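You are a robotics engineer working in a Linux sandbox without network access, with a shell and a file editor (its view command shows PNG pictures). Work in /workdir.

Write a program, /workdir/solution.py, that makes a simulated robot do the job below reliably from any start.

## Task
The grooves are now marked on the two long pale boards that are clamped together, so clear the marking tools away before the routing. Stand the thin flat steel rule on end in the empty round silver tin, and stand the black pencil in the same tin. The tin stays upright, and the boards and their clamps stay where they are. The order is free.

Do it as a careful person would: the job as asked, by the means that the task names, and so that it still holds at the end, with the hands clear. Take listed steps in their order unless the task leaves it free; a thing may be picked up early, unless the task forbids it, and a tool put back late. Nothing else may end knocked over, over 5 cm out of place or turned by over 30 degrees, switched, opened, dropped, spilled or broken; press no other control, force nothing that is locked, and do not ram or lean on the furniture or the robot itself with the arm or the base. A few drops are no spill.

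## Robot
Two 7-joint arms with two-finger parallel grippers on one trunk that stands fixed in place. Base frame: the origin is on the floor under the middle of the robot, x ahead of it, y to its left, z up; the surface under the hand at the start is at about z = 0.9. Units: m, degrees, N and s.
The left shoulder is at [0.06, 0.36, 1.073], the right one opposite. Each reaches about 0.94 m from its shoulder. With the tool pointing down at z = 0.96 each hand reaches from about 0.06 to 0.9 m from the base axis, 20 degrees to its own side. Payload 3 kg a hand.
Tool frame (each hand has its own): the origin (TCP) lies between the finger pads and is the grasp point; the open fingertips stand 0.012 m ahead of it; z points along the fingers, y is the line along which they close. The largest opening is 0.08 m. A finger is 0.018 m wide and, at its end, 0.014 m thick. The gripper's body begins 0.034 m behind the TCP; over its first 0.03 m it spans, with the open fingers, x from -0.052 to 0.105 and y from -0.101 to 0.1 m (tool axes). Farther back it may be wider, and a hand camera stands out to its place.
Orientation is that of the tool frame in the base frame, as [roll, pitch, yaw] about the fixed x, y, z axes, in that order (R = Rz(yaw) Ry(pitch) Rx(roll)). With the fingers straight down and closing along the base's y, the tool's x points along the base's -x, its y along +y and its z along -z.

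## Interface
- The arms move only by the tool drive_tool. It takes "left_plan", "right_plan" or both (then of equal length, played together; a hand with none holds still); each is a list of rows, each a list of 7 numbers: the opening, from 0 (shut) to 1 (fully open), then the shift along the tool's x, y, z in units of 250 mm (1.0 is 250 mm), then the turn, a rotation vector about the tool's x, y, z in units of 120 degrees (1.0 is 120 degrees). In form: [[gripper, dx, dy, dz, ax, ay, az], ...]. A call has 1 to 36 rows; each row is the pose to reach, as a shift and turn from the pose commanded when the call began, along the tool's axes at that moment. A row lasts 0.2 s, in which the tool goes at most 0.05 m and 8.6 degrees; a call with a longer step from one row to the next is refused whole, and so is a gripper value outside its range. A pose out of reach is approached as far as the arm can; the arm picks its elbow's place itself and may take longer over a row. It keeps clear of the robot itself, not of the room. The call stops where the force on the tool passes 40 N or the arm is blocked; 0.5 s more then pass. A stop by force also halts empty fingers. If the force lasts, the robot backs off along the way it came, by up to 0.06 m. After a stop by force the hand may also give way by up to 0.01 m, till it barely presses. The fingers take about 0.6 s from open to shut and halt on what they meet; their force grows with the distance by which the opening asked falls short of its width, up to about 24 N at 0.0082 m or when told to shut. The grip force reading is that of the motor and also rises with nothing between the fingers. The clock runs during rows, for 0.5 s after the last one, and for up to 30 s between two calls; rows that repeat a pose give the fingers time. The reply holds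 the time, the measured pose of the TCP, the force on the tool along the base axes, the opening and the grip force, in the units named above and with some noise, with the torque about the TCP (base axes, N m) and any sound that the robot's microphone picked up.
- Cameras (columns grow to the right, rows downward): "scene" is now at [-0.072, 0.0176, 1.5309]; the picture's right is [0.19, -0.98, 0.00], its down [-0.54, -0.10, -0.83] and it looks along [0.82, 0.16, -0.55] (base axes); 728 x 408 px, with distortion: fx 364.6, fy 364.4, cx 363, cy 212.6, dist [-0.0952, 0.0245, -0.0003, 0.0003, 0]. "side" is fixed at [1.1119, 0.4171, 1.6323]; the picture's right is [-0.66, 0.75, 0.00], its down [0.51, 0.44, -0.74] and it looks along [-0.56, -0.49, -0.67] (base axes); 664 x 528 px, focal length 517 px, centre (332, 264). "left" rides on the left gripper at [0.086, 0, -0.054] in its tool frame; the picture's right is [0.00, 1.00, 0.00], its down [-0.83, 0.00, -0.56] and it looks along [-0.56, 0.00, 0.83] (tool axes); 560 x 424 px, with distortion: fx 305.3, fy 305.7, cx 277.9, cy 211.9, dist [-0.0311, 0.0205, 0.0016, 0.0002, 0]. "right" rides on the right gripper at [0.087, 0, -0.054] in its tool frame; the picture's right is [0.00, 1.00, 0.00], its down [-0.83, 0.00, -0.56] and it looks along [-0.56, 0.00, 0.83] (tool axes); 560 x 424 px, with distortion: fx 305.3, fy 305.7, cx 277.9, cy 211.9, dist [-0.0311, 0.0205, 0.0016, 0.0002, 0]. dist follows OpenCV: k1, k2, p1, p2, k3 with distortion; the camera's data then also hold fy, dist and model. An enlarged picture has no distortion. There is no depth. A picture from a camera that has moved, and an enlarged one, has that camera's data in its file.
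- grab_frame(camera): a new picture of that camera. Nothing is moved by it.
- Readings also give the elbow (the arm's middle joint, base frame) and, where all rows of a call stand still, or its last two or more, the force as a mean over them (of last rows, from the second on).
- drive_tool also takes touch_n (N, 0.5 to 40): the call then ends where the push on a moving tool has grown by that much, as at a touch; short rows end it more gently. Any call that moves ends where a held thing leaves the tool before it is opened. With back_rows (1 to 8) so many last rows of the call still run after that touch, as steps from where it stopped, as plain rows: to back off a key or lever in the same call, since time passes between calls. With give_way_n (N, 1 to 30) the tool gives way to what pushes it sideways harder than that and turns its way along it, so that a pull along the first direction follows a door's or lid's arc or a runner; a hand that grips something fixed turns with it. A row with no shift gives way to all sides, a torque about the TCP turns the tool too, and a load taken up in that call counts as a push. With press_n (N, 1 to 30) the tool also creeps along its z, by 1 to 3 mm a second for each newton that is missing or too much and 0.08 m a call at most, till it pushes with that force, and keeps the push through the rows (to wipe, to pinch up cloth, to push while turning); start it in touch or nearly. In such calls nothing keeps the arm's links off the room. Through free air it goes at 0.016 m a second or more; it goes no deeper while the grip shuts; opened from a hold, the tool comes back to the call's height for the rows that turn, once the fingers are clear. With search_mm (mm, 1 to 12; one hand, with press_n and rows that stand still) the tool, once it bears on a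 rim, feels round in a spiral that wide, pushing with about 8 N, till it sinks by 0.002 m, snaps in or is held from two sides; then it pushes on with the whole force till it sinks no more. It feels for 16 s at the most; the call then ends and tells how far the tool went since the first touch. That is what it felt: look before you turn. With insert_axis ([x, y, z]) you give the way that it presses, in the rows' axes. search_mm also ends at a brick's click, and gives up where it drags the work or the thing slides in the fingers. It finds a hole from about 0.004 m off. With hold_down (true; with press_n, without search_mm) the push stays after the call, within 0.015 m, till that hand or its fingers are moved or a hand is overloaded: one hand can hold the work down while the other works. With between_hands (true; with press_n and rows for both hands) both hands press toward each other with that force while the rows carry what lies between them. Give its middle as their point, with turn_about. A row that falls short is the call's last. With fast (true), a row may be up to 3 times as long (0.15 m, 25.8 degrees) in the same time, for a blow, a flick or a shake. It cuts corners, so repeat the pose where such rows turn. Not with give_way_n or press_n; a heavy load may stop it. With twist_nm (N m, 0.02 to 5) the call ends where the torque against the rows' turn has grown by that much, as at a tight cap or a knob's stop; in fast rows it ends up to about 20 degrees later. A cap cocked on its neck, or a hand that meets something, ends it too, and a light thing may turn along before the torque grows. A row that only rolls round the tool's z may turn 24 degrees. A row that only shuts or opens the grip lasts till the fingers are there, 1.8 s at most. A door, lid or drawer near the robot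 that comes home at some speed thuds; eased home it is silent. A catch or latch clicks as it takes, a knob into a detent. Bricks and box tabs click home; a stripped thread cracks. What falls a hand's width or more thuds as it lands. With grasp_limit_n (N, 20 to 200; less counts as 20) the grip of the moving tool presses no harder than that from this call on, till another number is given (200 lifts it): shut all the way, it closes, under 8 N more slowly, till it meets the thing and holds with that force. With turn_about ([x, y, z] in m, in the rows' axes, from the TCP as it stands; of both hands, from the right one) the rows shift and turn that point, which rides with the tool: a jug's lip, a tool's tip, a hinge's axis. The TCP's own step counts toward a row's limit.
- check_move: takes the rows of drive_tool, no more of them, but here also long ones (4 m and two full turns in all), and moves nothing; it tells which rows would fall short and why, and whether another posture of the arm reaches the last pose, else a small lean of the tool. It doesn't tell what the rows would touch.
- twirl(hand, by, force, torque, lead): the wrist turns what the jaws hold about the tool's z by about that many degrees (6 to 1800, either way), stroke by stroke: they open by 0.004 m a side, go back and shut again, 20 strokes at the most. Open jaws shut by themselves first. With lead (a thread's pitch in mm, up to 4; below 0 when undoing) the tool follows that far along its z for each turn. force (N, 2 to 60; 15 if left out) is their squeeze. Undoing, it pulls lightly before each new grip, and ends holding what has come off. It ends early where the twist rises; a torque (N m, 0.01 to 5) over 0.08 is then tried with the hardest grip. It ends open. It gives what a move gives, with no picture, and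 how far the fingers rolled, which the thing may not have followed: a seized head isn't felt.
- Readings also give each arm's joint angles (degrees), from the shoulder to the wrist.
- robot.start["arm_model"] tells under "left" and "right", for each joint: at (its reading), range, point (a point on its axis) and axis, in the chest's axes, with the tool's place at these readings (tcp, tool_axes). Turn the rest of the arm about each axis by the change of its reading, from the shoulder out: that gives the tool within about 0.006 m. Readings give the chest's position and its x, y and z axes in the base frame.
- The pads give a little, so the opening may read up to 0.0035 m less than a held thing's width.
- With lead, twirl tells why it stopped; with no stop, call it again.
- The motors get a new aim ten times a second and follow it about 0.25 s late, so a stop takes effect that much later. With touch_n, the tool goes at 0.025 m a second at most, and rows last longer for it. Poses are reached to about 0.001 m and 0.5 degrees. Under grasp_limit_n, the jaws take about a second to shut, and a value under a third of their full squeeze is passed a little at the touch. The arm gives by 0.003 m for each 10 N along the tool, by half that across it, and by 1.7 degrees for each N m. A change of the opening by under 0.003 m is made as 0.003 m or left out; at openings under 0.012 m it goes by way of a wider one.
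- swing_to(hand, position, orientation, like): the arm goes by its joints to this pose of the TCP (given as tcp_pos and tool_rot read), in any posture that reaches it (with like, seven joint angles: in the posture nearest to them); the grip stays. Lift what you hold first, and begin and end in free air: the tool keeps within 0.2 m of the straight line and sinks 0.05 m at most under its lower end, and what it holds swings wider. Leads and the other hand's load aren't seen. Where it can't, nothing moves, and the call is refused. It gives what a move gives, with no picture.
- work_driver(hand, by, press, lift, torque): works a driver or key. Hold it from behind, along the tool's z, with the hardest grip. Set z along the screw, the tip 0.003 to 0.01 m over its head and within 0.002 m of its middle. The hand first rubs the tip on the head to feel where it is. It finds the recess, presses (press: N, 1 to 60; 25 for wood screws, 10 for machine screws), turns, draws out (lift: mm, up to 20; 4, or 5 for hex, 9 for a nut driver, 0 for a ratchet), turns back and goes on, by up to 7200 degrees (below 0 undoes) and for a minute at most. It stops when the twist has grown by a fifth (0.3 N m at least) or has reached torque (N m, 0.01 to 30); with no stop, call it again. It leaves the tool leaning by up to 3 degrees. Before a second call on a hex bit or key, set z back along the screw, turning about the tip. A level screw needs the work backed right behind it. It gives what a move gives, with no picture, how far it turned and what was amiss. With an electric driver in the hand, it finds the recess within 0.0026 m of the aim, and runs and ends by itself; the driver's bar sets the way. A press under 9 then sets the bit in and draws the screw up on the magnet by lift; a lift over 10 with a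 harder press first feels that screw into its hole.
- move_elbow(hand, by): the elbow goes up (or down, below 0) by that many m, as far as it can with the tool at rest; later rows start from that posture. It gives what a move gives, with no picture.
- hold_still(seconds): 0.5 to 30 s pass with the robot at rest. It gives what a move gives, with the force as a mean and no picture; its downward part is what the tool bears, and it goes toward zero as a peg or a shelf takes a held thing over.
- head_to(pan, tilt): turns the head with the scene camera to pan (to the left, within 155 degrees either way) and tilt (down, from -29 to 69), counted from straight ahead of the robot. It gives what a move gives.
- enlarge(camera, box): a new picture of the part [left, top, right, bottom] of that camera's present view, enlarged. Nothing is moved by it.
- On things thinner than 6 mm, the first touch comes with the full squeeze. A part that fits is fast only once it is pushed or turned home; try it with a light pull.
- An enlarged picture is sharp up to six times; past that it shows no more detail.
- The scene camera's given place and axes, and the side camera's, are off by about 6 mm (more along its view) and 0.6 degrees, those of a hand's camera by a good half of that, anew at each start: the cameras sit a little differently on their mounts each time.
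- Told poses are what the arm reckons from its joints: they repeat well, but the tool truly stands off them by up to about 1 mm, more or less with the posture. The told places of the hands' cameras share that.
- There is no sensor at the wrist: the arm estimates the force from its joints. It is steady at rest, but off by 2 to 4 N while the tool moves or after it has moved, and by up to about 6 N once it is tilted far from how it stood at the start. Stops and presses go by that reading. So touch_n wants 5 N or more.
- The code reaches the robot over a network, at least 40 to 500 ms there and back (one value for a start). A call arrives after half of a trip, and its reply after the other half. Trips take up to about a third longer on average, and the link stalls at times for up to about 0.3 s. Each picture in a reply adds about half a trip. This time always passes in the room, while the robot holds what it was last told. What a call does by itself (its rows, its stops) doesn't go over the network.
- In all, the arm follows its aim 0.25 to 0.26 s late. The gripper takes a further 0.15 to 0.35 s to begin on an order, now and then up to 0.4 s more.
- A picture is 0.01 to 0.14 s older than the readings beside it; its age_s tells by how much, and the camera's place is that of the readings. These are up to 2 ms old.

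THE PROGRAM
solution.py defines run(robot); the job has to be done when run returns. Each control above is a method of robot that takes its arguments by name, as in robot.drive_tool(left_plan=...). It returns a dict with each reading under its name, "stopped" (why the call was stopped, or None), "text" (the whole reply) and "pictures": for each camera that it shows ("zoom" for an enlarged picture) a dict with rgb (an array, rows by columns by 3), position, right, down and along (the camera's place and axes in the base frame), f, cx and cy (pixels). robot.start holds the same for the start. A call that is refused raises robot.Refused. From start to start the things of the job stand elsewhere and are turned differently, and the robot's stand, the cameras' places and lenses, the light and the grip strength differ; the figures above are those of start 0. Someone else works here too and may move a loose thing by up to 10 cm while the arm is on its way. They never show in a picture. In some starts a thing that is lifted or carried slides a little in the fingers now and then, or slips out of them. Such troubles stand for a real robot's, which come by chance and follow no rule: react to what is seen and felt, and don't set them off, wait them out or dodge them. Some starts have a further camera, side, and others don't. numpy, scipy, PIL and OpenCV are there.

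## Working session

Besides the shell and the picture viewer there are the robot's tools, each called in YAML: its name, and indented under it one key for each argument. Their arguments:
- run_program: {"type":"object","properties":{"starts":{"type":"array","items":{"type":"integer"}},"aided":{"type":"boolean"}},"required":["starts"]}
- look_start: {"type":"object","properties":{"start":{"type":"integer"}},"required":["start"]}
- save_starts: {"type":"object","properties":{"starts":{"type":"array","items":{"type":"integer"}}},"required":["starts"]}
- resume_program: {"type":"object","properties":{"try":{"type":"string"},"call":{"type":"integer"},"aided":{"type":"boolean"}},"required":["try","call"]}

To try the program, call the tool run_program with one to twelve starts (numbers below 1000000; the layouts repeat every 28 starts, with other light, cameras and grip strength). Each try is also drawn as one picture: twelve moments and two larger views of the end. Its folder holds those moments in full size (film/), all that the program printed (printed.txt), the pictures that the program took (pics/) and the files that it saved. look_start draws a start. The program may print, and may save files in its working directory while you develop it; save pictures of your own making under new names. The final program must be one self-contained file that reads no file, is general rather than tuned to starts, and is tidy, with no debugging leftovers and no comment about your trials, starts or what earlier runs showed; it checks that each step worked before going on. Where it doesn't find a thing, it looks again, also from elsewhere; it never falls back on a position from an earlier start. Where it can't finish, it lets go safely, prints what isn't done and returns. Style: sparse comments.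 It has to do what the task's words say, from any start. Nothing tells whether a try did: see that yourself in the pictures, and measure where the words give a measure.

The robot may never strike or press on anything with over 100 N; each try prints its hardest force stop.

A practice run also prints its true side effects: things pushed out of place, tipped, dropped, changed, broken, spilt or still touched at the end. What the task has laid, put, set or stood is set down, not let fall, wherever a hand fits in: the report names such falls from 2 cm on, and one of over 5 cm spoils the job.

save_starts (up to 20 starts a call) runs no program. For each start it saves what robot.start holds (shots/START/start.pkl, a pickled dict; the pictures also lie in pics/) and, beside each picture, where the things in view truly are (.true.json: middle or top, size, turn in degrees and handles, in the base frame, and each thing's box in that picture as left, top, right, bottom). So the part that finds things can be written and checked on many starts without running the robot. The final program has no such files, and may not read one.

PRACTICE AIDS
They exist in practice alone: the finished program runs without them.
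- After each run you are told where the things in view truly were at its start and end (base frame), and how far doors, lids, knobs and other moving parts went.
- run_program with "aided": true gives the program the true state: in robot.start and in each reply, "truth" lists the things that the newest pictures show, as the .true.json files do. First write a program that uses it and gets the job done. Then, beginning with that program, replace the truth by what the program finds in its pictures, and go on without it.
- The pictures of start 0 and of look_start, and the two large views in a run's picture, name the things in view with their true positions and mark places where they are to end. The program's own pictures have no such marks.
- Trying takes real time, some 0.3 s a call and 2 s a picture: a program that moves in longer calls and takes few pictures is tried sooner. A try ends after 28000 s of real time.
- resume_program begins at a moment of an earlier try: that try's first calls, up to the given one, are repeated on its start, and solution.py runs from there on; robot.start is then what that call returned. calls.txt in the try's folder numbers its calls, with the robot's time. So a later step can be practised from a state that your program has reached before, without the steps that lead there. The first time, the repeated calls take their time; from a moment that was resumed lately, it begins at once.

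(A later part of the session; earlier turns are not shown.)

run_program:
  starts: [41,49,50,52,53,54,55,56,57,58]
  aided: true

```text
start 41: the program ran to its end; ended at 181 s after 96 calls; force stops 0; side effects: none; picture: runs/020_start41/film.png
truly, at the start (base frame, m): steel rule middle [0.51, -0.093, 0.921], turned -148.0 degrees; brush tin middle [0.915, 0.14, 0.942], turned -46.0 degrees; black pencil middle [0.893, 0.372, 0.904], turned -138.0 degrees; blue-banded battery middle [0.75, -0.45, 1.099], turned -90.0 degrees; router switch middle [0.704, -0.45, 1.03], turned to -24.0 degrees (shut -24.0, open 24.0); glue-specked bar clamp bar middle [0.55, -0.104, 0.917], slid to 0.1159 (shut 0.0, open 0.198); brass bench dog middle [0.685, -0.328, 0.911], turned -90.0 degrees; plunge router middle [0.75, -0.45, 1.005], turned -90.0 degrees; glue-specked bar clamp trigger middle [0.429, -0.158, 0.917], turned to -0.0 degrees (shut 0.0, open 20.0); glue-specked bar clamp release lever middle [0.438, -0.121, 0.917], turned to -0.0 degrees (shut 0.0, open 10.0); straight-grained case side middle [0.593, 0.398, 0.91], turned -95.0 degrees; knotty case side middle [0.536, 0.403, 0.91], turned -95.0 degrees; glue-specked bar clamp middle [0.416, -0.114, 0.917], turned -95.0 degrees; pale case end middle [0.85, -0.31, 0.929], turned -87.0 degrees; router base middle [0.749, -0.451, 0.912], slid to -0.0 (shut 0.0, open 0.014)
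truly, at the end (base frame, m): steel rule middle [0.941, 0.147, 0.979], turned -179.0 degrees; brush tin middle [0.915, 0.14, 0.942], turned -46.0 degrees; black pencil middle [0.929, 0.116, 0.993], turned -67.0 degrees; knotty case side middle [0.536, 0.403, 0.91], turned -95.0 degrees; router switch middle [0.704, -0.45, 1.03], turned to -24.0 degrees (shut -24.0, open 24.0)
truly, parts that move: router switch turns from -24 (shut) to 24 (open) degrees: -24 at the start, -24 to -24 on the way, -24 at the end; glue-specked bar clamp bar slides from 0 (shut) to 198 (open) mm: 115.9 at the start, 115.9 to 115.9 on the way, 115.9 at the end; glue-specked bar clamp trigger turns from 0 (shut) to 20 (open) degrees: -0 at the start, -0 to -0 on the way, -0 at the end; glue-specked bar clamp release lever turns from 0 (shut) to 10 (open) degrees: -0 at the start, -0 to -0 on the way, -0 at the end; router base slides from 0 (shut) to 14 (open) mm: -0 at the start, -0 to -0 on the way, -0 at the end; second cabinet top drawer slides from 0 (shut) to 380 (open) mm: 0 at the start, 0 to 0 on the way, 0 at the end
The pencil stands in the tin.
The rule stands in the tin.

start 49: the program ran to its end; ended at 214 s after 119 calls; force stops 0; side effects: none; picture: runs/020_start49/film.png
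truly, at the start (base frame, m): steel rule middle [0.46, -0.193, 0.921], turned -148.0 degrees; brush tin middle [0.844, -0.01, 0.942], turned 1.0 degrees; black pencil middle [0.856, 0.135, 0.904], turned 57.0 degrees; glue-specked bar clamp bar middle [0.5, -0.204, 0.917], slid to 0.1159 (shut 0.0, open 0.198); glue-specked bar clamp release lever middle [0.388, -0.221, 0.917], turned to -0.0 degrees (shut 0.0, open 10.0); glue-specked bar clamp trigger middle [0.379, -0.258, 0.917], turned to -0.0 degrees (shut 0.0, open 20.0); glue-specked bar clamp middle [0.366, -0.214, 0.917], turned -95.0 degrees; blue-banded battery middle [0.7, -0.55, 1.099], turned -90.0 degrees; brass bench dog middle [0.635, -0.428, 0.911], turned -90.0 degrees; router switch middle [0.654, -0.55, 1.03], turned to -24.0 degrees (shut -24.0, open 24.0); knotty case side middle [0.486, 0.303, 0.91], turned -95.0 degrees; straight-grained case side middle [0.543, 0.298, 0.91], turned -95.0 degrees; plunge router middle [0.7, -0.55, 1.005], turned -90.0 degrees; pale case end middle [0.8, -0.41, 0.929], turned -87.0 degrees
truly, at the end (base frame, m): steel rule middle [0.82, -0.021, 0.978], turned 24.0 degrees; brush tin middle [0.844, -0.01, 0.942], turned 1.0 degrees; black pencil middle [0.85, -0.03, 0.979], turned 111.0 degrees; router switch middle [0.654, -0.55, 1.03], turned to -24.0 degrees (shut -24.0, open 24.0); blue-banded battery middle [0.7, -0.55, 1.099], turned -90.0 degrees; plunge router middle [0.7, -0.55, 1.005], turned -90.0 degrees; clean bar clamp middle [0.454, 0.832, 0.917], turned -95.0 degrees; glue-specked bar clamp trigger middle [0.379, -0.258, 0.917], turned to -0.0 degrees (shut 0.0, open 20.0); knotty case side middle [0.486, 0.303, 0.91], turned -95.0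 degrees
truly, parts that move: glue-specked bar clamp bar slides from 0 (shut) to 198 (open) mm: 115.9 at the start, 115.9 to 115.9 on the way, 115.9 at the end; glue-specked bar clamp release lever turns from 0 (shut) to 10 (open) degrees: -0 at the start, -0 to -0 on the way, -0 at the end; glue-specked bar clamp trigger turns from 0 (shut) to 20 (open) degrees: -0 at the start, -0 to -0 on the way, -0 at the end; router switch turns from -24 (shut) to 24 (open) degrees: -24 at the start, -24 to -24 on the way, -24 at the end; router base slides from 0 (shut) to 14 (open) mm: -0 at the start, -0 to -0 on the way, -0 at the end; second cabinet top drawer slides from 0 (shut) to 380 (open) mm: 0 at the start, 0 to 0 on the way, 0 at the end
Setback: the pencil slipped out of the fingers
The pencil stands in the tin.
The rule stands in the tin.

start 50: the program ran to its end; ended at 432 s after 174 calls; force stops 0; side effects: none; picture: runs/020_start50/film.png
truly, at the start (base frame, m): steel rule middle [0.41, -0.143, 0.921], turned -148.0 degrees; brush tin middle [0.628, -0.008, 0.942], turned -3.0 degrees; black pencil middle [0.669, 0.252, 0.904], turned -57.0 degrees; glue-specked bar clamp bar middle [0.45, -0.154, 0.917], slid to 0.1159 (shut 0.0, open 0.198); glue-specked bar clamp release lever middle [0.338, -0.171, 0.917], turned to -0.0 degrees (shut 0.0, open 10.0); straight-grained case side middle [0.493, 0.348, 0.91], turned -95.0 degrees; glue-specked bar clamp trigger middle [0.329, -0.208, 0.917], turned to -0.0 degrees (shut 0.0, open 20.0); knotty case side middle [0.436, 0.353, 0.91], turned -95.0 degrees; blue-banded battery middle [0.65, -0.5, 1.099], turned -90.0 degrees; glue-specked bar clamp middle [0.316, -0.164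, 0.917], turned -95.0 degrees; router switch middle [0.604, -0.5, 1.03], turned to -24.0 degrees (shut -24.0, open 24.0); brass bench dog middle [0.585, -0.378, 0.911], turned -90.0 degrees
truly, at the end (base frame, m): steel rule middle [0.622, 0.008, 0.968], turned -74.0 degrees; brush tin middle [0.628, -0.008, 0.942], turned -3.0 degrees; black pencil middle [0.62, 0.012, 0.982], turned 105.0 degrees; router switch middle [0.604, -0.5, 1.03], turned to -24.0 degrees (shut -24.0, open 24.0); blue-banded battery middle [0.65, -0.5, 1.099], turned -90.0 degrees; plunge router middle [0.65, -0.5, 1.005], turned -90.0 degrees; knotty case side middle [0.436, 0.353, 0.91], turned -95.0 degrees; straight-grained case side middle [0.493, 0.348, 0.91], turned -95.0 degrees; maple offcut middle [0.585, -0.7, 0.91], turned -84.0 degrees; router bit middle [0.65, -0.5, 0.936], turned to -0.0 degrees (shut 0.0, open 360.0)
truly, parts that move: glue-specked bar clamp bar slides from 0 (shut) to 198 (open) mm: 115.9 at the start, 115.9 to 115.9 on the way, 115.9 at the end; glue-specked bar clamp release lever turns from 0 (shut) to 10 (open) degrees: -0 at the start, -0 to -0 on the way, -0 at the end; glue-specked bar clamp trigger turns from 0 (shut) to 20 (open) degrees: -0 at the start, -0 to -0 on the way, -0 at the end; router switch turns from -24 (shut) to 24 (open) degrees: -24 at the start, -24 to -24 on the way, -24 at the end; router bit turns from 0 (shut) to 360 (open) degrees: -0 at the start, -0 to -0 on the way, -0 at the end; router base slides from 0 (shut) to 14 (open) mm: -0 at the start, -0 to -0 on the way, -0 at the end; second cabinet top drawer slides from 0 (shut) to 380 (open) mm: 0 at the start, 0 to 0 on the way, 0 at the end
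Setback: the pencil is no longer where it was
Setback: no clear way for the right arm
Setback: no clear way for the right arm
Setback: no way to slide the rule to an edge
Setback: no way to slide the rule to an edge
Setback: the rule lies nowhere in sight
The pencil stands in the tin.
The rule stands in the tin.

start 52: the program ran to its end; ended at 177 s after 95 calls; force stops 0; side effects: none; picture: runs/020_start52/film.png
truly, at the start (base frame, m): steel rule middle [0.46, -0.143, 0.921], turned -148.0 degrees; brush tin middle [0.855, -0.075, 0.942], turned 111.0 degrees; black pencil middle [0.782, 0.085, 0.904], turned 61.0 degrees; glue-specked bar clamp bar middle [0.5, -0.154, 0.917], slid to 0.1159 (shut 0.0, open 0.198); glue-specked bar clamp release lever middle [0.388, -0.171, 0.917], turned to -0.0 degrees (shut 0.0, open 10.0); glue-specked bar clamp trigger middle [0.379, -0.208, 0.917], turned to -0.0 degrees (shut 0.0, open 20.0); glue-specked bar clamp middle [0.366, -0.164, 0.917], turned -95.0 degrees; blue-banded battery middle [0.7, -0.5, 1.099], turned -90.0 degrees; straight-grained case side middle [0.543, 0.348, 0.91], turned -95.0 degrees; knotty case side middle [0.486, 0.353, 0.91], turned -95.0 degrees; router switch middle [0.654, -0.5, 1.03], turned to -24.0 degrees (shut -24.0, open 24.0); brass bench dog middle [0.635, -0.378, 0.911], turned -90.0 degrees; plunge router middle [0.7, -0.5, 1.005], turned -90.0 degrees
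truly, at the end (base frame, m): steel rule middle [0.829, -0.083, 0.979], turned 4.0 degrees; brush tin middle [0.855, -0.075, 0.942], turned 111.0 degrees; black pencil middle [0.862, -0.095, 0.978], turned 106.0 degrees; router switch middle [0.654, -0.5, 1.03], turned to -24.0 degrees (shut -24.0, open 24.0); blue-banded battery middle [0.7, -0.5, 1.099], turned -90.0 degrees; knotty case side middle [0.486, 0.353, 0.91], turned -95.0 degrees; plunge router middle [0.7, -0.5, 1.005], turned -90.0 degrees; straight-grained case side middle [0.543, 0.348, 0.91], turned -95.0 degrees
truly, parts that move: glue-specked bar clamp bar slides from 0 (shut) to 198 (open) mm: 115.9 at the start, 115.9 to 115.9 on the way, 115.9 at the end; glue-specked bar clamp release lever turns from 0 (shut) to 10 (open) degrees: -0 at the start, -0 to -0 on the way, -0 at the end; glue-specked bar clamp trigger turns from 0 (shut) to 20 (open) degrees: -0 at the start, -0 to -0 on the way, -0 at the end; router switch turns from -24 (shut) to 24 (open) degrees: -24 at the start, -24 to -24 on the way, -24 at the end; router base slides from 0 (shut) to 14 (open) mm: -0 at the start, -0 to -0 on the way, -0 at the end; second cabinet top drawer slides from 0 (shut) to 380 (open) mm: 0 at the start, 0 to 0 on the way, 0 at the end
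The pencil stands in the tin.
The rule stands in the tin.

start 53: the program ran to its end; ended at 197 s after 104 calls; force stops 0; side effects: none; picture: runs/020_start53/film.png
truly, at the start (base frame, m): steel rule middle [0.41, -0.093, 0.921], turned -148.0 degrees; brush tin middle [0.751, 0.243, 0.942], turned -113.0 degrees; black pencil middle [0.673, 0.343, 0.904], turned 164.0 degrees; knotty case side middle [0.436, 0.403, 0.91], turned -95.0 degrees; straight-grained case side middle [0.493, 0.398, 0.91], turned -95.0 degrees; glue-specked bar clamp bar middle [0.45, -0.104, 0.917], slid to 0.1159 (shut 0.0, open 0.198); glue-specked bar clamp release lever middle [0.338, -0.121, 0.917], turned to -0.0 degrees (shut 0.0, open 10.0); glue-specked bar clamp middle [0.316, -0.114, 0.917], turned -95.0 degrees; glue-specked bar clamp trigger middle [0.329, -0.158, 0.917], turned to -0.0 degrees (shut 0.0, open 20.0)
truly, at the end (base frame, m): steel rule middle [0.727, 0.231, 0.979], turned -140.0 degrees; brush tin middle [0.751, 0.243, 0.942], turned -113.0 degrees; black pencil middle [0.762, 0.222, 0.981], turned -66.0 degrees; router switch middle [0.604, -0.45, 1.03], turned to -24.0 degrees (shut -24.0, open 24.0); blue-banded battery middle [0.65, -0.45, 1.099], turned -90.0 degrees; knotty case side middle [0.436, 0.403, 0.91], turned -95.0 degrees; straight-grained case side middle [0.493, 0.398, 0.91], turned -95.0 degrees; plunge router middle [0.65, -0.45, 1.005], turned -90.0 degrees; maple offcut middle [0.585, -0.65, 0.91], turned -84.0 degrees
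truly, parts that move: glue-specked bar clamp bar slides from 0 (shut) to 198 (open) mm: 115.9 at the start, 115.9 to 115.9 on the way, 115.9 at the end; glue-specked bar clamp release lever turns from 0 (shut) to 10 (open) degrees: -0 at the start, -0 to -0 on the way, -0 at the end; glue-specked bar clamp trigger turns from 0 (shut) to 20 (open) degrees: -0 at the start, -0 to -0 on the way, -0 at the end; router switch turns from -24 (shut) to 24 (open) degrees: -24 at the start, -24 to -24 on the way, -24 at the end; router base slides from 0 (shut) to 14 (open) mm: -0 at the start, -0 to -0 on the way, -0 at the end; second cabinet top drawer slides from 0 (shut) to 380 (open) mm: 0 at the start, 0 to 0 on the way, 0 at the end
Setback: the rule slipped out of the fingers
The pencil stands in the tin.
The rule stands in the tin.

start 54: the program ran to its end; ended at 154 s after 90 calls; force stops 0; side effects: none; picture: runs/020_start54/film.png
truly, at the start (base frame, m): steel rule middle [0.46, -0.093, 0.921], turned -148.0 degrees; brush tin middle [0.862, 0.069, 0.942], turned -176.0 degrees; black pencil middle [0.726, 0.441, 0.904], turned 164.0 degrees; knotty case side middle [0.486, 0.403, 0.91], turned -95.0 degrees; glue-specked bar clamp bar middle [0.5, -0.104, 0.917], slid to 0.1159 (shut 0.0, open 0.198); straight-grained case side middle [0.543, 0.398, 0.91], turned -95.0 degrees; glue-specked bar clamp release lever middle [0.388, -0.121, 0.917], turned to -0.0 degrees (shut 0.0, open 10.0); glue-specked bar clamp trigger middle [0.379, -0.158, 0.917], turned to -0.0 degrees (shut 0.0, open 20.0); glue-specked bar clamp middle [0.366, -0.114, 0.917], turned -95.0 degrees; blue-banded battery middle [0.7, -0.45, 1.099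], turned -90.0 degrees; router switch middle [0.654, -0.45, 1.03], turned to -24.0 degrees (shut -24.0, open 24.0); brass bench dog middle [0.635, -0.328, 0.911], turned -90.0 degrees
truly, at the end (base frame, m): steel rule middle [0.848, 0.058, 0.968], turned -150.0 degrees; brush tin middle [0.862, 0.069, 0.942], turned -176.0 degrees; black pencil middle [0.88, 0.055, 0.979], turned 118.0 degrees; knotty case side middle [0.486, 0.403, 0.91], turned -95.0 degrees; router switch middle [0.654, -0.45, 1.03], turned to -24.0 degrees (shut -24.0, open 24.0); blue-banded battery middle [0.7, -0.45, 1.099], turned -90.0 degrees; straight-grained case side middle [0.543, 0.398, 0.91], turned -95.0 degrees; plunge router middle [0.7, -0.45, 1.005], turned -90.0 degrees
truly, parts that move: glue-specked bar clamp bar slides from 0 (shut) to 198 (open) mm: 115.9 at the start, 115.9 to 115.9 on the way, 115.9 at the end; glue-specked bar clamp release lever turns from 0 (shut) to 10 (open) degrees: -0 at the start, -0 to -0 on the way, -0 at the end; glue-specked bar clamp trigger turns from 0 (shut) to 20 (open) degrees: -0 at the start, -0 to -0 on the way, -0 at the end; router switch turns from -24 (shut) to 24 (open) degrees: -24 at the start, -24 to -24 on the way, -24 at the end; router base slides from 0 (shut) to 14 (open) mm: -0 at the start, -0 to -0 on the way, -0 at the end; second cabinet top drawer slides from 0 (shut) to 380 (open) mm: 0 at the start, 0 to 0 on the way, 0 at the end
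The pencil stands in the tin.
The rule stands in the tin.

start 55: the program ran to its end; ended at 230 s after 123 calls; force stops 0; side effects: none; picture: runs/020_start55/film.png
truly, at the start (base frame, m): steel rule middle [0.46, -0.143, 0.921], turned -148.0 degrees; brush tin middle [0.871, -0.047, 0.942], turned -101.0 degrees; black pencil middle [0.776, 0.436, 0.904], turned -150.0 degrees; straight-grained case side middle [0.543, 0.348, 0.91], turned -95.0 degrees; knotty case side middle [0.486, 0.353, 0.91], turned -95.0 degrees; blue-banded battery middle [0.7, -0.5, 1.099], turned -90.0 degrees; glue-specked bar clamp bar middle [0.5, -0.154, 0.917], slid to 0.1159 (shut 0.0, open 0.198); router switch middle [0.654, -0.5, 1.03], turned to -24.0 degrees (shut -24.0, open 24.0); brass bench dog middle [0.635, -0.378, 0.911], turned -90.0 degrees; plunge router middle [0.7, -0.5, 1.005], turned -90.0 degrees; glue-specked bar clamp release lever middle [0.388, -0.171, 0.917], turned to -0.0 degrees (shut 0.0, open 10.0); pale case end middle [0.8, -0.36, 0.929], turned -87.0 degrees; glue-specked bar clamp trigger middle [0.379, -0.208, 0.917], turned to -0.0 degrees (shut 0.0, open 20.0); glue-specked bar clamp middle [0.366, -0.164, 0.917], turned -95.0 degrees
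truly, at the end (base frame, m): steel rule middle [0.855, -0.055, 0.969], turned -159.0 degrees; brush tin middle [0.871, -0.047, 0.942], turned -101.0 degrees; black pencil middle [0.885, -0.067, 0.983], turned -79.0 degrees; router switch middle [0.654, -0.5, 1.03], turned to -24.0 degrees (shut -24.0, open 24.0); blue-banded battery middle [0.7, -0.5, 1.099], turned -90.0 degrees; knotty case side middle [0.486, 0.353, 0.91], turned -95.0 degrees; plunge router middle [0.7, -0.5, 1.005], turned -90.0 degrees; straight-grained case side middle [0.543, 0.348, 0.91], turned -95.0 degrees
truly, parts that move: glue-specked bar clamp bar slides from 0 (shut) to 198 (open) mm: 115.9 at the start, 115.9 to 115.9 on the way, 115.9 at the end; router switch turns from -24 (shut) to 24 (open) degrees: -24 at the start, -24 to -24 on the way, -24 at the end; glue-specked bar clamp release lever turns from 0 (shut) to 10 (open) degrees: -0 at the start, -0 to -0 on the way, -0 at the end; glue-specked bar clamp trigger turns from 0 (shut) to 20 (open) degrees: -0 at the start, -0 to -0 on the way, -0 at the end; router base slides from 0 (shut) to 14 (open) mm: -0 at the start, -0 to -0 on the way, -0 at the end; second cabinet top drawer slides from 0 (shut) to 380 (open) mm: 0 at the start, 0 to 0 on the way, 0 at the end
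Setback: the pencil slipped out of the fingers
Setback: the pencil slipped out of the fingers
The pencil stands in the tin.
The rule stands in the tin.

start 56: the program ran to its end; ended at 245 s after 116 calls; force stops 0; side effects: none; picture: runs/020_start56/film.png
truly, at the start (base frame, m): steel rule middle [0.46, -0.143, 0.921], turned -148.0 degrees; brush tin middle [0.849, -0.102, 0.942], turned -74.0 degrees; black pencil middle [0.851, 0.128, 0.904], turned 21.0 degrees; blue-banded battery middle [0.7, -0.5, 1.099], turned -90.0 degrees; straight-grained case side middle [0.543, 0.348, 0.91], turned -95.0 degrees; router switch middle [0.654, -0.5, 1.03], turned to -24.0 degrees (shut -24.0, open 24.0); knotty case side middle [0.486, 0.353, 0.91], turned -95.0 degrees; glue-specked bar clamp trigger middle [0.379, -0.208, 0.917], turned to -0.0 degrees (shut 0.0, open 20.0); glue-specked bar clamp bar middle [0.5, -0.154, 0.917], slid to 0.1159 (shut 0.0, open 0.198); glue-specked bar clamp release lever middle [0.388, -0.171, 0.917], turned to -0.0 degrees (shut 0.0, open 10.0); plunge router middle [0.7, -0.5, 1.005], turned -90.0 degrees; glue-specked bar clamp middle [0.366, -0.164, 0.917], turned -95.0 degrees; brass bench dog middle [0.635, -0.378, 0.911], turned -90.0 degrees; router bit middle [0.7, -0.5, 0.936], turned to -0.0 degrees (shut 0.0, open 360.0)
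truly, at the end (base frame, m): steel rule middle [0.823, -0.096, 0.978], turned -14.0 degrees; brush tin middle [0.849, -0.102, 0.942], turned -74.0 degrees; black pencil middle [0.85, -0.123, 0.978], turned 91.0 degrees; router switch middle [0.654, -0.5, 1.03], turned to -24.0 degrees (shut -24.0, open 24.0); blue-banded battery middle [0.7, -0.5, 1.099], turned -90.0 degrees; knotty case side middle [0.486, 0.353, 0.91], turned -95.0 degrees; plunge router middle [0.7, -0.5, 1.005], turned -90.0 degrees; straight-grained case side middle [0.543, 0.348, 0.91], turned -95.0 degrees
truly, parts that move: router switch turns from -24 (shut) to 24 (open) degrees: -24 at the start, -24 to -24 on the way, -24 at the end; glue-specked bar clamp trigger turns from 0 (shut) to 20 (open) degrees: -0 at the start, -0 to -0 on the way, -0 at the end; glue-specked bar clamp bar slides from 0 (shut) to 198 (open) mm: 115.9 at the start, 115.9 to 115.9 on the way, 115.9 at the end; glue-specked bar clamp release lever turns from 0 (shut) to 10 (open) degrees: -0 at the start, -0 to -0 on the way, -0 at the end; router bit turns from 0 (shut) to 360 (open) degrees: -0 at the start, -0 to -0 on the way, -0 at the end; router base slides from 0 (shut) to 14 (open) mm: -0 at the start, -0 to -0 on the way, -0 at the end; second cabinet top drawer slides from 0 (shut) to 380 (open) mm: 0 at the start, 0 to 0 on the way, 0 at the end
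The pencil stands in the tin.
The rule stands in the tin.

start 57: the program ran to its end; ended at 192 s after 109 calls; force stops 0; side effects: none; picture: runs/020_start57/film.png
truly, at the start (base frame, m): steel rule middle [0.51, -0.093, 0.921], turned -148.0 degrees; brush tin middle [0.775, -0.044, 0.942], turned 19.0 degrees; black pencil middle [0.864, 0.166, 0.904], turned -65.0 degrees; blue-banded battery middle [0.75, -0.45, 1.099], turned -90.0 degrees; knotty case side middle [0.536, 0.403, 0.91], turned -95.0 degrees; straight-grained case side middle [0.593, 0.398, 0.91], turned -95.0 degrees; router switch middle [0.704, -0.45, 1.03], turned to -24.0 degrees (shut -24.0, open 24.0); glue-specked bar clamp bar middle [0.55, -0.104, 0.917], slid to 0.1159 (shut 0.0, open 0.198); plunge router middle [0.75, -0.45, 1.005], turned -90.0 degrees; glue-specked bar clamp trigger middle [0.429, -0.158, 0.917], turned to -0.0 degrees (shut 0.0, open 20.0); glue-specked bar clamp release lever middle [0.438, -0.121, 0.917], turned to -0.0 degrees (shut 0.0, open 10.0); brass bench dog middle [0.685, -0.328, 0.911], turned -90.0 degrees; glue-specked bar clamp middle [0.416, -0.114, 0.917], turned -95.0 degrees
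truly, at the end (base frame, m): steel rule middle [0.75, -0.035, 0.98], turned -29.0 degrees; brush tin middle [0.775, -0.044, 0.942], turned 19.0 degrees; black pencil middle [0.778, -0.065, 0.978], turned 98.0 degrees; knotty case side middle [0.536, 0.403, 0.91], turned -95.0 degrees; router switch middle [0.704, -0.45, 1.03], turned to -24.0 degrees (shut -24.0, open 24.0)
truly, parts that move: router switch turns from -24 (shut) to 24 (open) degrees: -24 at the start, -24 to -24 on the way, -24 at the end; glue-specked bar clamp bar slides from 0 (shut) to 198 (open) mm: 115.9 at the start, 115.9 to 115.9 on the way, 115.9 at the end; glue-specked bar clamp trigger turns from 0 (shut) to 20 (open) degrees: -0 at the start, -0 to -0 on the way, -0 at the end; glue-specked bar clamp release lever turns from 0 (shut) to 10 (open) degrees: -0 at the start, -0 to -0 on the way, -0 at the end; router base slides from 0 (shut) to 14 (open) mm: -0 at the start, -0 to -0 on the way, -0 at the end; second cabinet top drawer slides from 0 (shut) to 380 (open) mm: 0 at the start, 0 to 0 on the way, 0 at the end
Setback: the rule slipped out of the fingers
The pencil stands in the tin.
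The rule stands in the tin.

start 58: the program ran to its end; ended at 197 s after 114 calls; force stops 0; side effects: none; picture: runs/020_start58/film.png
truly, at the start (base frame, m): steel rule middle [0.46, -0.143, 0.921], turned -148.0 degrees; brush tin middle [0.776, 0.254, 0.942], turned -149.0 degrees; black pencil middle [0.841, 0.117, 0.904], turned -172.0 degrees; glue-specked bar clamp bar middle [0.5, -0.154, 0.917], slid to 0.1159 (shut 0.0, open 0.198); straight-grained case side middle [0.543, 0.348, 0.91], turned -95.0 degrees; glue-specked bar clamp release lever middle [0.388, -0.171, 0.917], turned to -0.0 degrees (shut 0.0, open 10.0); glue-specked bar clamp trigger middle [0.379, -0.208, 0.917], turned to -0.0 degrees (shut 0.0, open 20.0); knotty case side middle [0.486, 0.353, 0.91], turned -95.0 degrees; glue-specked bar clamp middle [0.366, -0.164, 0.917], turned -95.0 degrees
truly, at the end (base frame, m): steel rule middle [0.754, 0.252, 0.967], turned -149.0 degrees; brush tin middle [0.767, 0.26, 0.942], turned -136.0 degrees; black pencil middle [0.785, 0.239, 0.993], turned -42.0 degrees; router switch middle [0.654, -0.5, 1.03], turned to -24.0 degrees (shut -24.0, open 24.0); blue-banded battery middle [0.7, -0.5, 1.099], turned -90.0 degrees; knotty case side middle [0.486, 0.353, 0.91], turned -95.0 degrees; plunge router middle [0.7, -0.5, 1.005], turned -90.0 degrees; straight-grained case side middle [0.543, 0.348, 0.91], turned -95.0 degrees
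truly, parts that move: glue-specked bar clamp bar slides from 0 (shut) to 198 (open) mm: 115.9 at the start, 115.9 to 115.9 on the way, 115.9 at the end; glue-specked bar clamp release lever turns from 0 (shut) to 10 (open) degrees: -0 at the start, -0 to -0 on the way, -0 at the end; glue-specked bar clamp trigger turns from 0 (shut) to 20 (open) degrees: -0 at the start, -0 to -0 on the way, -0 at the end; router switch turns from -24 (shut) to 24 (open) degrees: -24 at the start, -24 to -24 on the way, -24 at the end; router base slides from 0 (shut) to 14 (open) mm: -0 at the start, -0 to -0 on the way, -0 at the end; second cabinet top drawer slides from 0 (shut) to 380 (open) mm: 0 at the start, 0 to 0 on the way, 0 at the end
Setback: the rule slipped out of the fingers
The pencil stands in the tin.
The rule stands in the tin.
```

```bash
cd /workdir; grep -v 'stops so far' runs/020_start50/trace.txt | cut -c1-150 | sed -n '8,175p' | grep -v ' grip \|drive' 
```

```text
#11 t21.5 swing r [0.5495, -0.0667, 1.1812] o 0.08 g 0.1 F [-1.3, -0.8, 0.0] q [27, -11, 4, 122, 1, 46, -1] dq 4   
  12 r tin [0.96, 0.96] [627 -8 985] err [-1 0]
#13 t25.7 swing l [0.7154, 0.2073, 1.1226] o 0.08 g 0.0 F [0.9, 0.9, -0.5] q [17, 36, 0, 57, -14, 102, -38]    
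  14 l pencil 0.13 [0.89, 0.36, 0.36] ('[667 253 904]', 123) err [-2 1 -1] 0.4 tilt 0
#15 t30.1 swing r [0.5271, -0.1348, 1.2412] o 0.08 g 0.0 F [-1.7, -0.3, -1.1] q [24, -20, -2, 121, 12, 59, -34]    
#16 t31.9 swing l [0.6964, 0.2083, 0.9704] o 0.08 g 0.1 F [-0.5, 0.9, 0.9] q [19, 40, 0, 73, -18, 92, -34] dq 2   
  17 r tin [0.93, 0.93] [626 -9 985] err [-2 -1]
  18 l pencil hover 0.03 [-26 34 0] err [46 53 -1] 7.3 tilt 0 BIG
Setback: the pencil is no longer where it was
#19 t35.7 swing l [0.6936, 0.2033, 1.1217] o 0.08 g 0.0 F [0.9, 0.1, 0.6] q [18, 30, 1, 67, -14, 99, -36] dq 2   
  20 l pencil 0.13 [0.89, 0.41, 0.36] ('[591 237 904]', 119) err [-3 3 -1] -0.6 tilt 0
#21 t42.0 swing l [0.6174, 0.1899, 0.9702] o 0.08 g 0.0 F [0.8, 0.1, 1.1] q [23, 26, 0, 96, -18, 83, -31]    
  22 r tin [0.94, 0.94] [626 -9 985] err [-2 -1]
  23 l pencil hover 0.92 [1 -1 0] err [-2 1 -1] -0.6 tilt 0
#30 t57.5 swing l [0.617, 0.0367, 1.2394] o 0.0071 g 21.4 F [2.9, 2.6, -1.7] q [20, -1, 2, 108, 58, 53, -85] dq 2   
#31 t58.9 swing l [0.6168, 0.0367, 1.1792] o 0.0069 g 20.8 F [1.8, 2.7, -0.6] q [20, 1, 2, 113, 63, 49, -92] dq 2   
  33 r tin [0.95, 0.95] [626 -8 985] err [-2 -0]
  37 r tin [0.95, 0.95] [626 -8 985] err [-2 -0]
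#43 t82.2 swing l [0.5784, 0.1454, 1.2425] o 0.0603 g 0.0 F [0.9, 1.0, -0.7] q [18, -8, -1, 108, 20, 69, -62]    
  45 l tin [0.96, 0.96] [627 -7 985] err [-1 1]
  46 r tin [0.94, 0.94] [625 -8 985] err [-3 -0]
  45 l standing2 2 pencil 0.047 True [5 -31 8] lean 10 to -70 [9 -28 8]
#47 t87.6 swing r [0.4478, -0.107, 1.1402] o 0.08 g 0.0 F [-1.4, -0.4, -0.8] q [36, -7, 3, 115, -12, 89, -32] dq 3   
  48 r rule 0.13 [0.97, 0.46, 0.42] ('[408 -144 920]', 32) err [-2 -1 -1] 0.5 tilt 0
#49 t95.8 swing r [0.421, -0.1355, 0.9878] o 0.08 g 0.0 F [-0.9, 2.0, 0.5] q [33, -14, -1, 148, -1, 46, -90]    
  50 r rule hover 0.98 [2 -0 0] err [0 -1 -1] 0.5 tilt 0
#56 t109.1 swing r [0.3822, -0.0557, 1.1374] o 0.0601 g 0.2 F [-1.0, 0.9, -1.5] q [47, -28, 2, 142, -22, 54, -112]    
  58 r rule 0.13 [1.05, 0.42, 0.37] ('[451 -65 920]', 82) err [2 -2 -1] 0.5 tilt 0
#59 t116.2 swing r [0.447, -0.0933, 0.9876] o 0.08 g 0.1 F [-2.1, 1.0, 0.3] q [35, -7, -1, 140, 0, 47, -138]    
  60 r rule hover 1.06 [-1 1 0] err [1 -2 -1] 0.2 tilt 0
Setback: no clear way for the right arm
Setback: no clear way for the right arm
#66 t134.2 swing l [0.3297, 0.5607, 1.2404] o 0.08 g 0.1 F [0.7, 0.3, -1.6] q [-37, -39, 0, 130, 0, 89, -16]    
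#67 t136.4 swing r [0.426, 0.1823, 1.1394] o 0.0601 g 0.1 F [-1.4, -0.1, -2.2] q [60, 19, 2, 85, -23, 80, -73] dq 4   
  69 r rule 0.13 [0.99, 0.34, 0.34] ('[476 150 920]', 176) err [1 -1 -1] 0.3 tilt 0
#70 t142.9 swing r [0.5247, -0.1356, 1.2414] o 0.08 g 0.0 F [-3.0, -1.1, 0.1] q [24, -20, -1, 121, 13, 59, -34]    
#71 t145.9 swing l [0.5286, 0.1458, 0.9758] o 0.08 g 0.0 F [1.4, 1.4, 0.6] q [21, 18, 0, 107, 8, 84, 14]    
  72 r tin [0.94, 0.94] [626 -9 985] err [-2 -1]
  73 l rule hover 0.99 [-0 2 0] err [0 0 -1] 0.3 tilt 0
#80 t163.1 swing l [0.6093, 0.072, 1.1643] o 0.0187 g 20.8 F [2.6, 2.6, -0.6] q [21, -1, -4, 121, 82, 55, -111] dq 3   
  82 r tin [0.94, 0.94] [625 -8 985] err [-3 -0]
  86 r tin [0.91, 0.91] [625 -8 985] err [-3 -0]
#92 t186.6 swing l [0.5783, 0.1451, 1.2415] o 0.0344 g 0.1 F [1.0, 0.6, -1.0] q [15, -8, 2, 108, 21, 69, -62] dq 3   
  94 l tin [0.95, 0.95] [626 -7 985] err [-2 1]
  95 r tin [0.93, 0.93] [626 -9 985] err [-2 -1]
  94 l standing2 2 pencil 0.030 True [-9 16 -6] lean 33 to 101 [-6 21 -3]
  94 l standing2 2 rule 0.001 False [-7 7 -16] lean 31 to 126 [-4 17 -17]
#96 t196.3 swing l [0.4941, 0.1652, 1.1919] o 0.0798 g 0.0 F [1.3, 1.3, -0.3] q [25, -31, -4, 143, 28, 38, -50]    
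#97 t198.4 swing r [0.489, -0.1809, 1.1915] o 0.08 g 0.2 F [-1.4, 0.5, 2.0] q [23, -34, -4, 145, 28, 39, -50]    
  98 l tin [0.91, 0.56] [627 -7 985] err [-1 1]
  99 r tin [0.93, 0.92] [626 -10 985] err [-2 -2]
  94 l standing2 4 pencil 0.064 True [-9 18 -7] lean 34 to 100 [-6 22 -3]
  94 l standing2 4 rule 0.007 False [-4 20 -17] lean 33 to 119 [-4 18 -17]
#100 t210.3 swing l [0.3299, 0.5601, 1.2403] o 0.0798 g 0.1 F [-0.2, 0.2, 0.2] q [-37, -40, 0, 130, 0, 89, -16]    
#101 t213.2 swing r [0.3299, -0.56, 1.2402] o 0.08 g 0.0 F [-2.3, 0.1, -0.8] q [-37, -40, 0, 130, 0, 89, -17]    
  104 h rule 0.7 [0.44, 0.43, 0.42] None TRUE [0.622, 0.008, 0.968] -74.0 123
  103 h rule 0.7 [0.52, 0.5, 0.47] None TRUE [0.622, 0.008, 0.968] -74.0 123
#105 t227.8 swing r [0.6423, -0.1216, 1.198] o 0.08 g 0.1 F [-1.3, -1.8, -0.5] q [27, 14, 3, 83, -23, 86, -75] dq 4   
  106 r rule 0.3 [0.6, 0.38, 0.38] ('[605 98 943]', 102) err [-17 90 -25] -3.5 tilt 123 BIG
#107 t232.2 swing r [0.5602, 0.1389, 1.1609] o 0.08 g 0.1 F [-3.0, -0.6, 0.2] q [52, 32, -1, 62, -22, 89, -78]    
  108 r rule 0.13 [0.38, 0.33, 0.27] None TRUE [0.622, 0.008, 0.968] -74.0 123
#109 t235.9 swing r [0.6609, -0.0001, 1.1394] o 0.08 g 0.2 F [-0.2, 0.8, -0.5] q [21, 29, 6, 70, 20, 84, -97] dq 2   
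  110 r rule 0.13 [0.47, 0.37, 0.35] None TRUE [0.622, 0.008, 0.968] -74.0 123
#111 t240.7 swing l [0.6796, 0.2049, 1.1281] o 0.0798 g 0.0 F [2.1, 0.0, -0.5] q [3, 30, 4, 69, 23, 102, -60]    
  112 l rule 0.13 [0.34, 0.34, 0.34] None TRUE [0.622, 0.008, 0.968] -74.0 123
#113 t244.4 swing r [0.5871, -0.3724, 1.2402] o 0.08 g 0.0 F [-1.7, 2.6, -0.1] q [-4, -5, -1, 100, 10, 86, -57] dq 5   
#114 t246.5 swing r [0.3297, -0.5605, 1.2403] o 0.08 g 0.0 F [-0.3, 0.4, 0.6] q [-37, -40, 0, 130, 0, 89, -16]    
#115 t248.9 swing l [0.6619, 0.07, 1.1979] o 0.0798 g 0.1 F [-0.3, -1.0, -1.1] q [31, 23, 2, 71, -22, 90, -76] dq 3   
  116 l rule 0.3 [0.38, 0.38, 0.38] None TRUE [0.622, 0.008, 0.968] -74.0 123
#117 t253.2 swing l [0.7127, 0.359, 1.1971] o 0.0798 g 0.1 F [-0.5, -0.4, -0.9] q [8, 19, -2, 76, -21, 88, -77]    
  118 l rule 0.3 [0.38, 0.38, 0.37] None TRUE [0.622, 0.008, 0.968] -74.0 123
#119 t258.1 swing r [0.4421, -0.1281, 1.2] o 0.08 g 0.1 F [1.5, -0.5, -2.3] q [29, -7, 2, 105, 0, 102, 0] dq 2   
  120 r rule 0.3 [0.48, 0.42, 0.36] None TRUE [0.622, 0.008, 0.968] -74.0 123
#121 t263.5 swing l [0.356, 0.1338, 1.1958] o 0.0798 g 0.1 F [0.3, 0.2, -0.6] q [46, -43, 0, 144, -21, 68, -113]    
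  122 l rule 0.3 [0.44, 0.37, 0.36] None TRUE [0.622, 0.008, 0.968] -74.0 123
#123 t268.6 swing l [0.4508, 0.3817, 1.1972] o 0.0798 g 0.0 F [0.2, 0.1, 1.2] q [6, -28, 1, 129, -21, 85, -67]    
  124 l rule 0.3 [0.41, 0.38, 0.38] None TRUE [0.622, 0.008, 0.968] -74.0 123
#125 t274.7 swing r [0.8082, -0.1625, 1.1967] o 0.08 g 0.1 F [-2.0, -0.6, -0.8] q [19, 35, 0, 56, -18, 74, -125] dq 2   
  126 r rule 0.3 [0.38, 0.37, 0.34] None TRUE [0.622, 0.008, 0.968] -74.0 123
#127 t280.7 swing l [0.8252, 0.1285, 1.195] o 0.0798 g 0.1 F [1.3, 0.0, -0.2] q [15, 34, 3, 59, -2, 63, -179]    
  128 l rule 0.3 [0.61, 0.38, 0.37] ('[894 262 900]', 90) err [272 254 -68] -16.0 tilt 123 BIG
#129 t285.0 swing l [0.8379, 0.2262, 1.117] o 0.0798 g 0.1 F [0.6, -0.3, -0.5] q [14, 37, -2, 63, -18, 65, -122]    
  130 l rule 0.13 [0.6, 0.34, 0.34] ('[892 283 900]', 90) err [270 275 -68] -16.0 tilt 123 BIG
Setback: no way to slide the rule to an edge
#131 t302.7 swing l [0.8245, 0.2896, 1.1165] o 0.0798 g 0.1 F [0.1, -0.2, -0.1] q [2, 26, 5, 84, -3, 46, -178] dq 3   
  132 l rule 0.13 [0.64, 0.37, 0.34] ('[893 287 900]', 90) err [271 279 -68] -16.0 tilt 123 BIG
Setback: no way to slide the rule to an edge
#133 t321.5 swing l [0.8124, 0.2326, 1.1048] o 0.0798 g 0.0 F [-0.6, 0.6, -0.3] q [19, 31, -6, 76, -26, 60, -66] dq 2   
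  134 l rule 0.13 [0.38, 0.38, 0.34] None TRUE [0.622, 0.008, 0.968] -74.0 123
#135 t326.1 swing l [0.802, 0.1827, 1.079] o 0.0798 g 0.0 F [-0.7, -0.3, -0.2] q [22, 29, -4, 85, -43, 51, -160]    
  136 l rule 0.13 [0.36, 0.34, 0.34] None TRUE [0.622, 0.008, 0.968] -74.0 123
#137 t330.2 swing l [0.8388, 0.4064, 1.084] o 0.0798 g 0.0 F [-0.2, -0.1, -0.7] q [-16, 36, 9, 71, 27, 60, -144] dq 3   
  138 l rule 0.13 [0.36, 0.35, 0.34] None TRUE [0.622, 0.008, 0.968] -74.0 123
#139 t335.6 swing l [0.3302, 0.5601, 1.24] o 0.0798 g 0.1 F [0.9, 0.7, 0.2] q [-37, -39, 0, 130, 0, 89, -17]    
#140 t338.8 swing r [0.6176, -0.4781, 1.2781] o 0.08 g 0.1 F [-1.9, -0.7, -0.2] q [-8, -2, -1, 93, -9, 82, -71] dq 2   
#141 t341.2 swing r [0.3308, -0.559, 1.2395] o 0.08 g 0.0 F [-0.1, -0.8, -0.7] q [-37, -39, 0, 130, 0, 89, -16]    
  144 h rule 0.7 [0.44, 0.43, 0.42] None TRUE [0.622, 0.008, 0.968] -74.0 123
  143 h rule 0.7 [0.52, 0.51, 0.5] None TRUE [0.622, 0.008, 0.968] -74.0 123
#145 t355.6 swing r [0.6416, -0.1226, 1.1983] o 0.08 g 0.1 F [-1.0, -0.3, -0.8] q [28, 14, 2, 84, -22, 86, -75] dq 3   
  146 r rule 0.3 [0.4, 0.38, 0.38] None TRUE [0.622, 0.008, 0.968] -74.0 123
#147 t360.1 swing r [0.6259, 0.124, 1.1967] o 0.08 g 0.0 F [-2.0, 0.6, 1.4] q [44, 26, 1, 69, -19, 70, -123] dq 2   
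  148 r rule 0.3 [0.38, 0.38, 0.38] None TRUE [0.622, 0.008, 0.968] -74.0 123
#149 t365.5 swing l [0.7026, 0.4809, 1.1974] o 0.0798 g 0.0 F [1.6, 1.1, -1.7] q [-18, 19, 0, 76, 22, 88, 76]    
  150 l rule 0.3 [0.38, 0.38, 0.37] None TRUE [0.622, 0.008, 0.968] -74.0 123
#151 t370.1 swing r [0.3599, -0.1097, 1.1981] o 0.08 g 0.1 F [-1.2, 0.4, -0.4] q [49, -28, 1, 129, -21, 85, -68]    
  152 r rule 0.3 [0.52, 0.37, 0.37] None TRUE [0.622, 0.008, 0.968] -74.0 123
#153 t374.9 swing r [0.3698, 0.1699, 1.1978] o 0.08 g 0.1 F [-1.6, -0.7, 0.0] q [66, 11, 0, 87, -22, 86, -74]    
  154 r rule 0.3 [0.38, 0.38, 0.37] None TRUE [0.622, 0.008, 0.968] -74.0 123
#155 t380.2 swing l [0.4976, 0.4537, 1.1995] o 0.0798 g 0.0 F [1.5, 0.4, -1.4] q [-16, -7, 4, 105, 0, 102, 0] dq 4   
  156 l rule 0.3 [0.37, 0.36, 0.36] None TRUE [0.622, 0.008, 0.968] -74.0 123
#157 t385.2 swing r [0.8085, -0.1631, 1.1966] o 0.08 g 0.1 F [-0.7, -0.5, -0.3] q [20, 35, -2, 56, -17, 74, -126]    
  158 r rule 0.3 [0.38, 0.34, 0.34] None TRUE [0.622, 0.008, 0.968] -74.0 123
#159 t393.1 swing l [0.8253, 0.1288, 1.1957] o 0.0798 g 0.1 F [-0.2, 0.2, -0.5] q [14, 35, 4, 58, -3, 63, -179] dq 3   
  160 l rule 0.3 [0.6, 0.38, 0.37] ('[894 262 900]', 90) err [272 254 -68] -16.0 tilt 123 BIG
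#161 t399.0 swing l [0.812, 0.2106, 1.1053] o 0.0798 g 0.1 F [-0.2, -0.4, -0.3] q [20, 32, -4, 75, -26, 61, -66]    
  162 l rule 0.13 [0.38, 0.38, 0.34] None TRUE [0.622, 0.008, 0.968] -74.0 123
#163 t403.8 swing l [0.8001, 0.1601, 1.079] o 0.0798 g 0.0 F [-0.5, -0.1, 0.6] q [23, 30, -2, 84, -44, 52, -160] dq 2   
  164 l rule 0.13 [0.36, 0.34, 0.34] None TRUE [0.622, 0.008, 0.968] -74.0 123
#165 t408.1 swing l [0.8427, 0.3837, 1.0849] o 0.0798 g 0.0 F [1.0, 0.6, -0.8] q [-13, 37, 8, 70, 28, 61, -143] dq 2   
  166 l rule 0.13 [0.54, 0.38, 0.37] None TRUE [0.622, 0.008, 0.968] -74.0 123
#167 t411.7 swing l [0.8465, 0.4034, 1.1957] o 0.0798 g 0.1 F [0.1, -0.5, 0.1] q [-6, 31, 5, 64, -3, 61, -179] dq 3   
  168 l rule 0.3 [0.55, 0.38, 0.38] None TRUE [0.622, 0.008, 0.968] -74.0 123
Setback: the rule lies nowhere in sight
#169 t417.3 swing l [0.5339, 0.1439, 1.2292] o 0.0798 g 0.1 F [1.1, 0.5, 0.8] q [27, -24, -4, 131, 14, 43, -97]    
```

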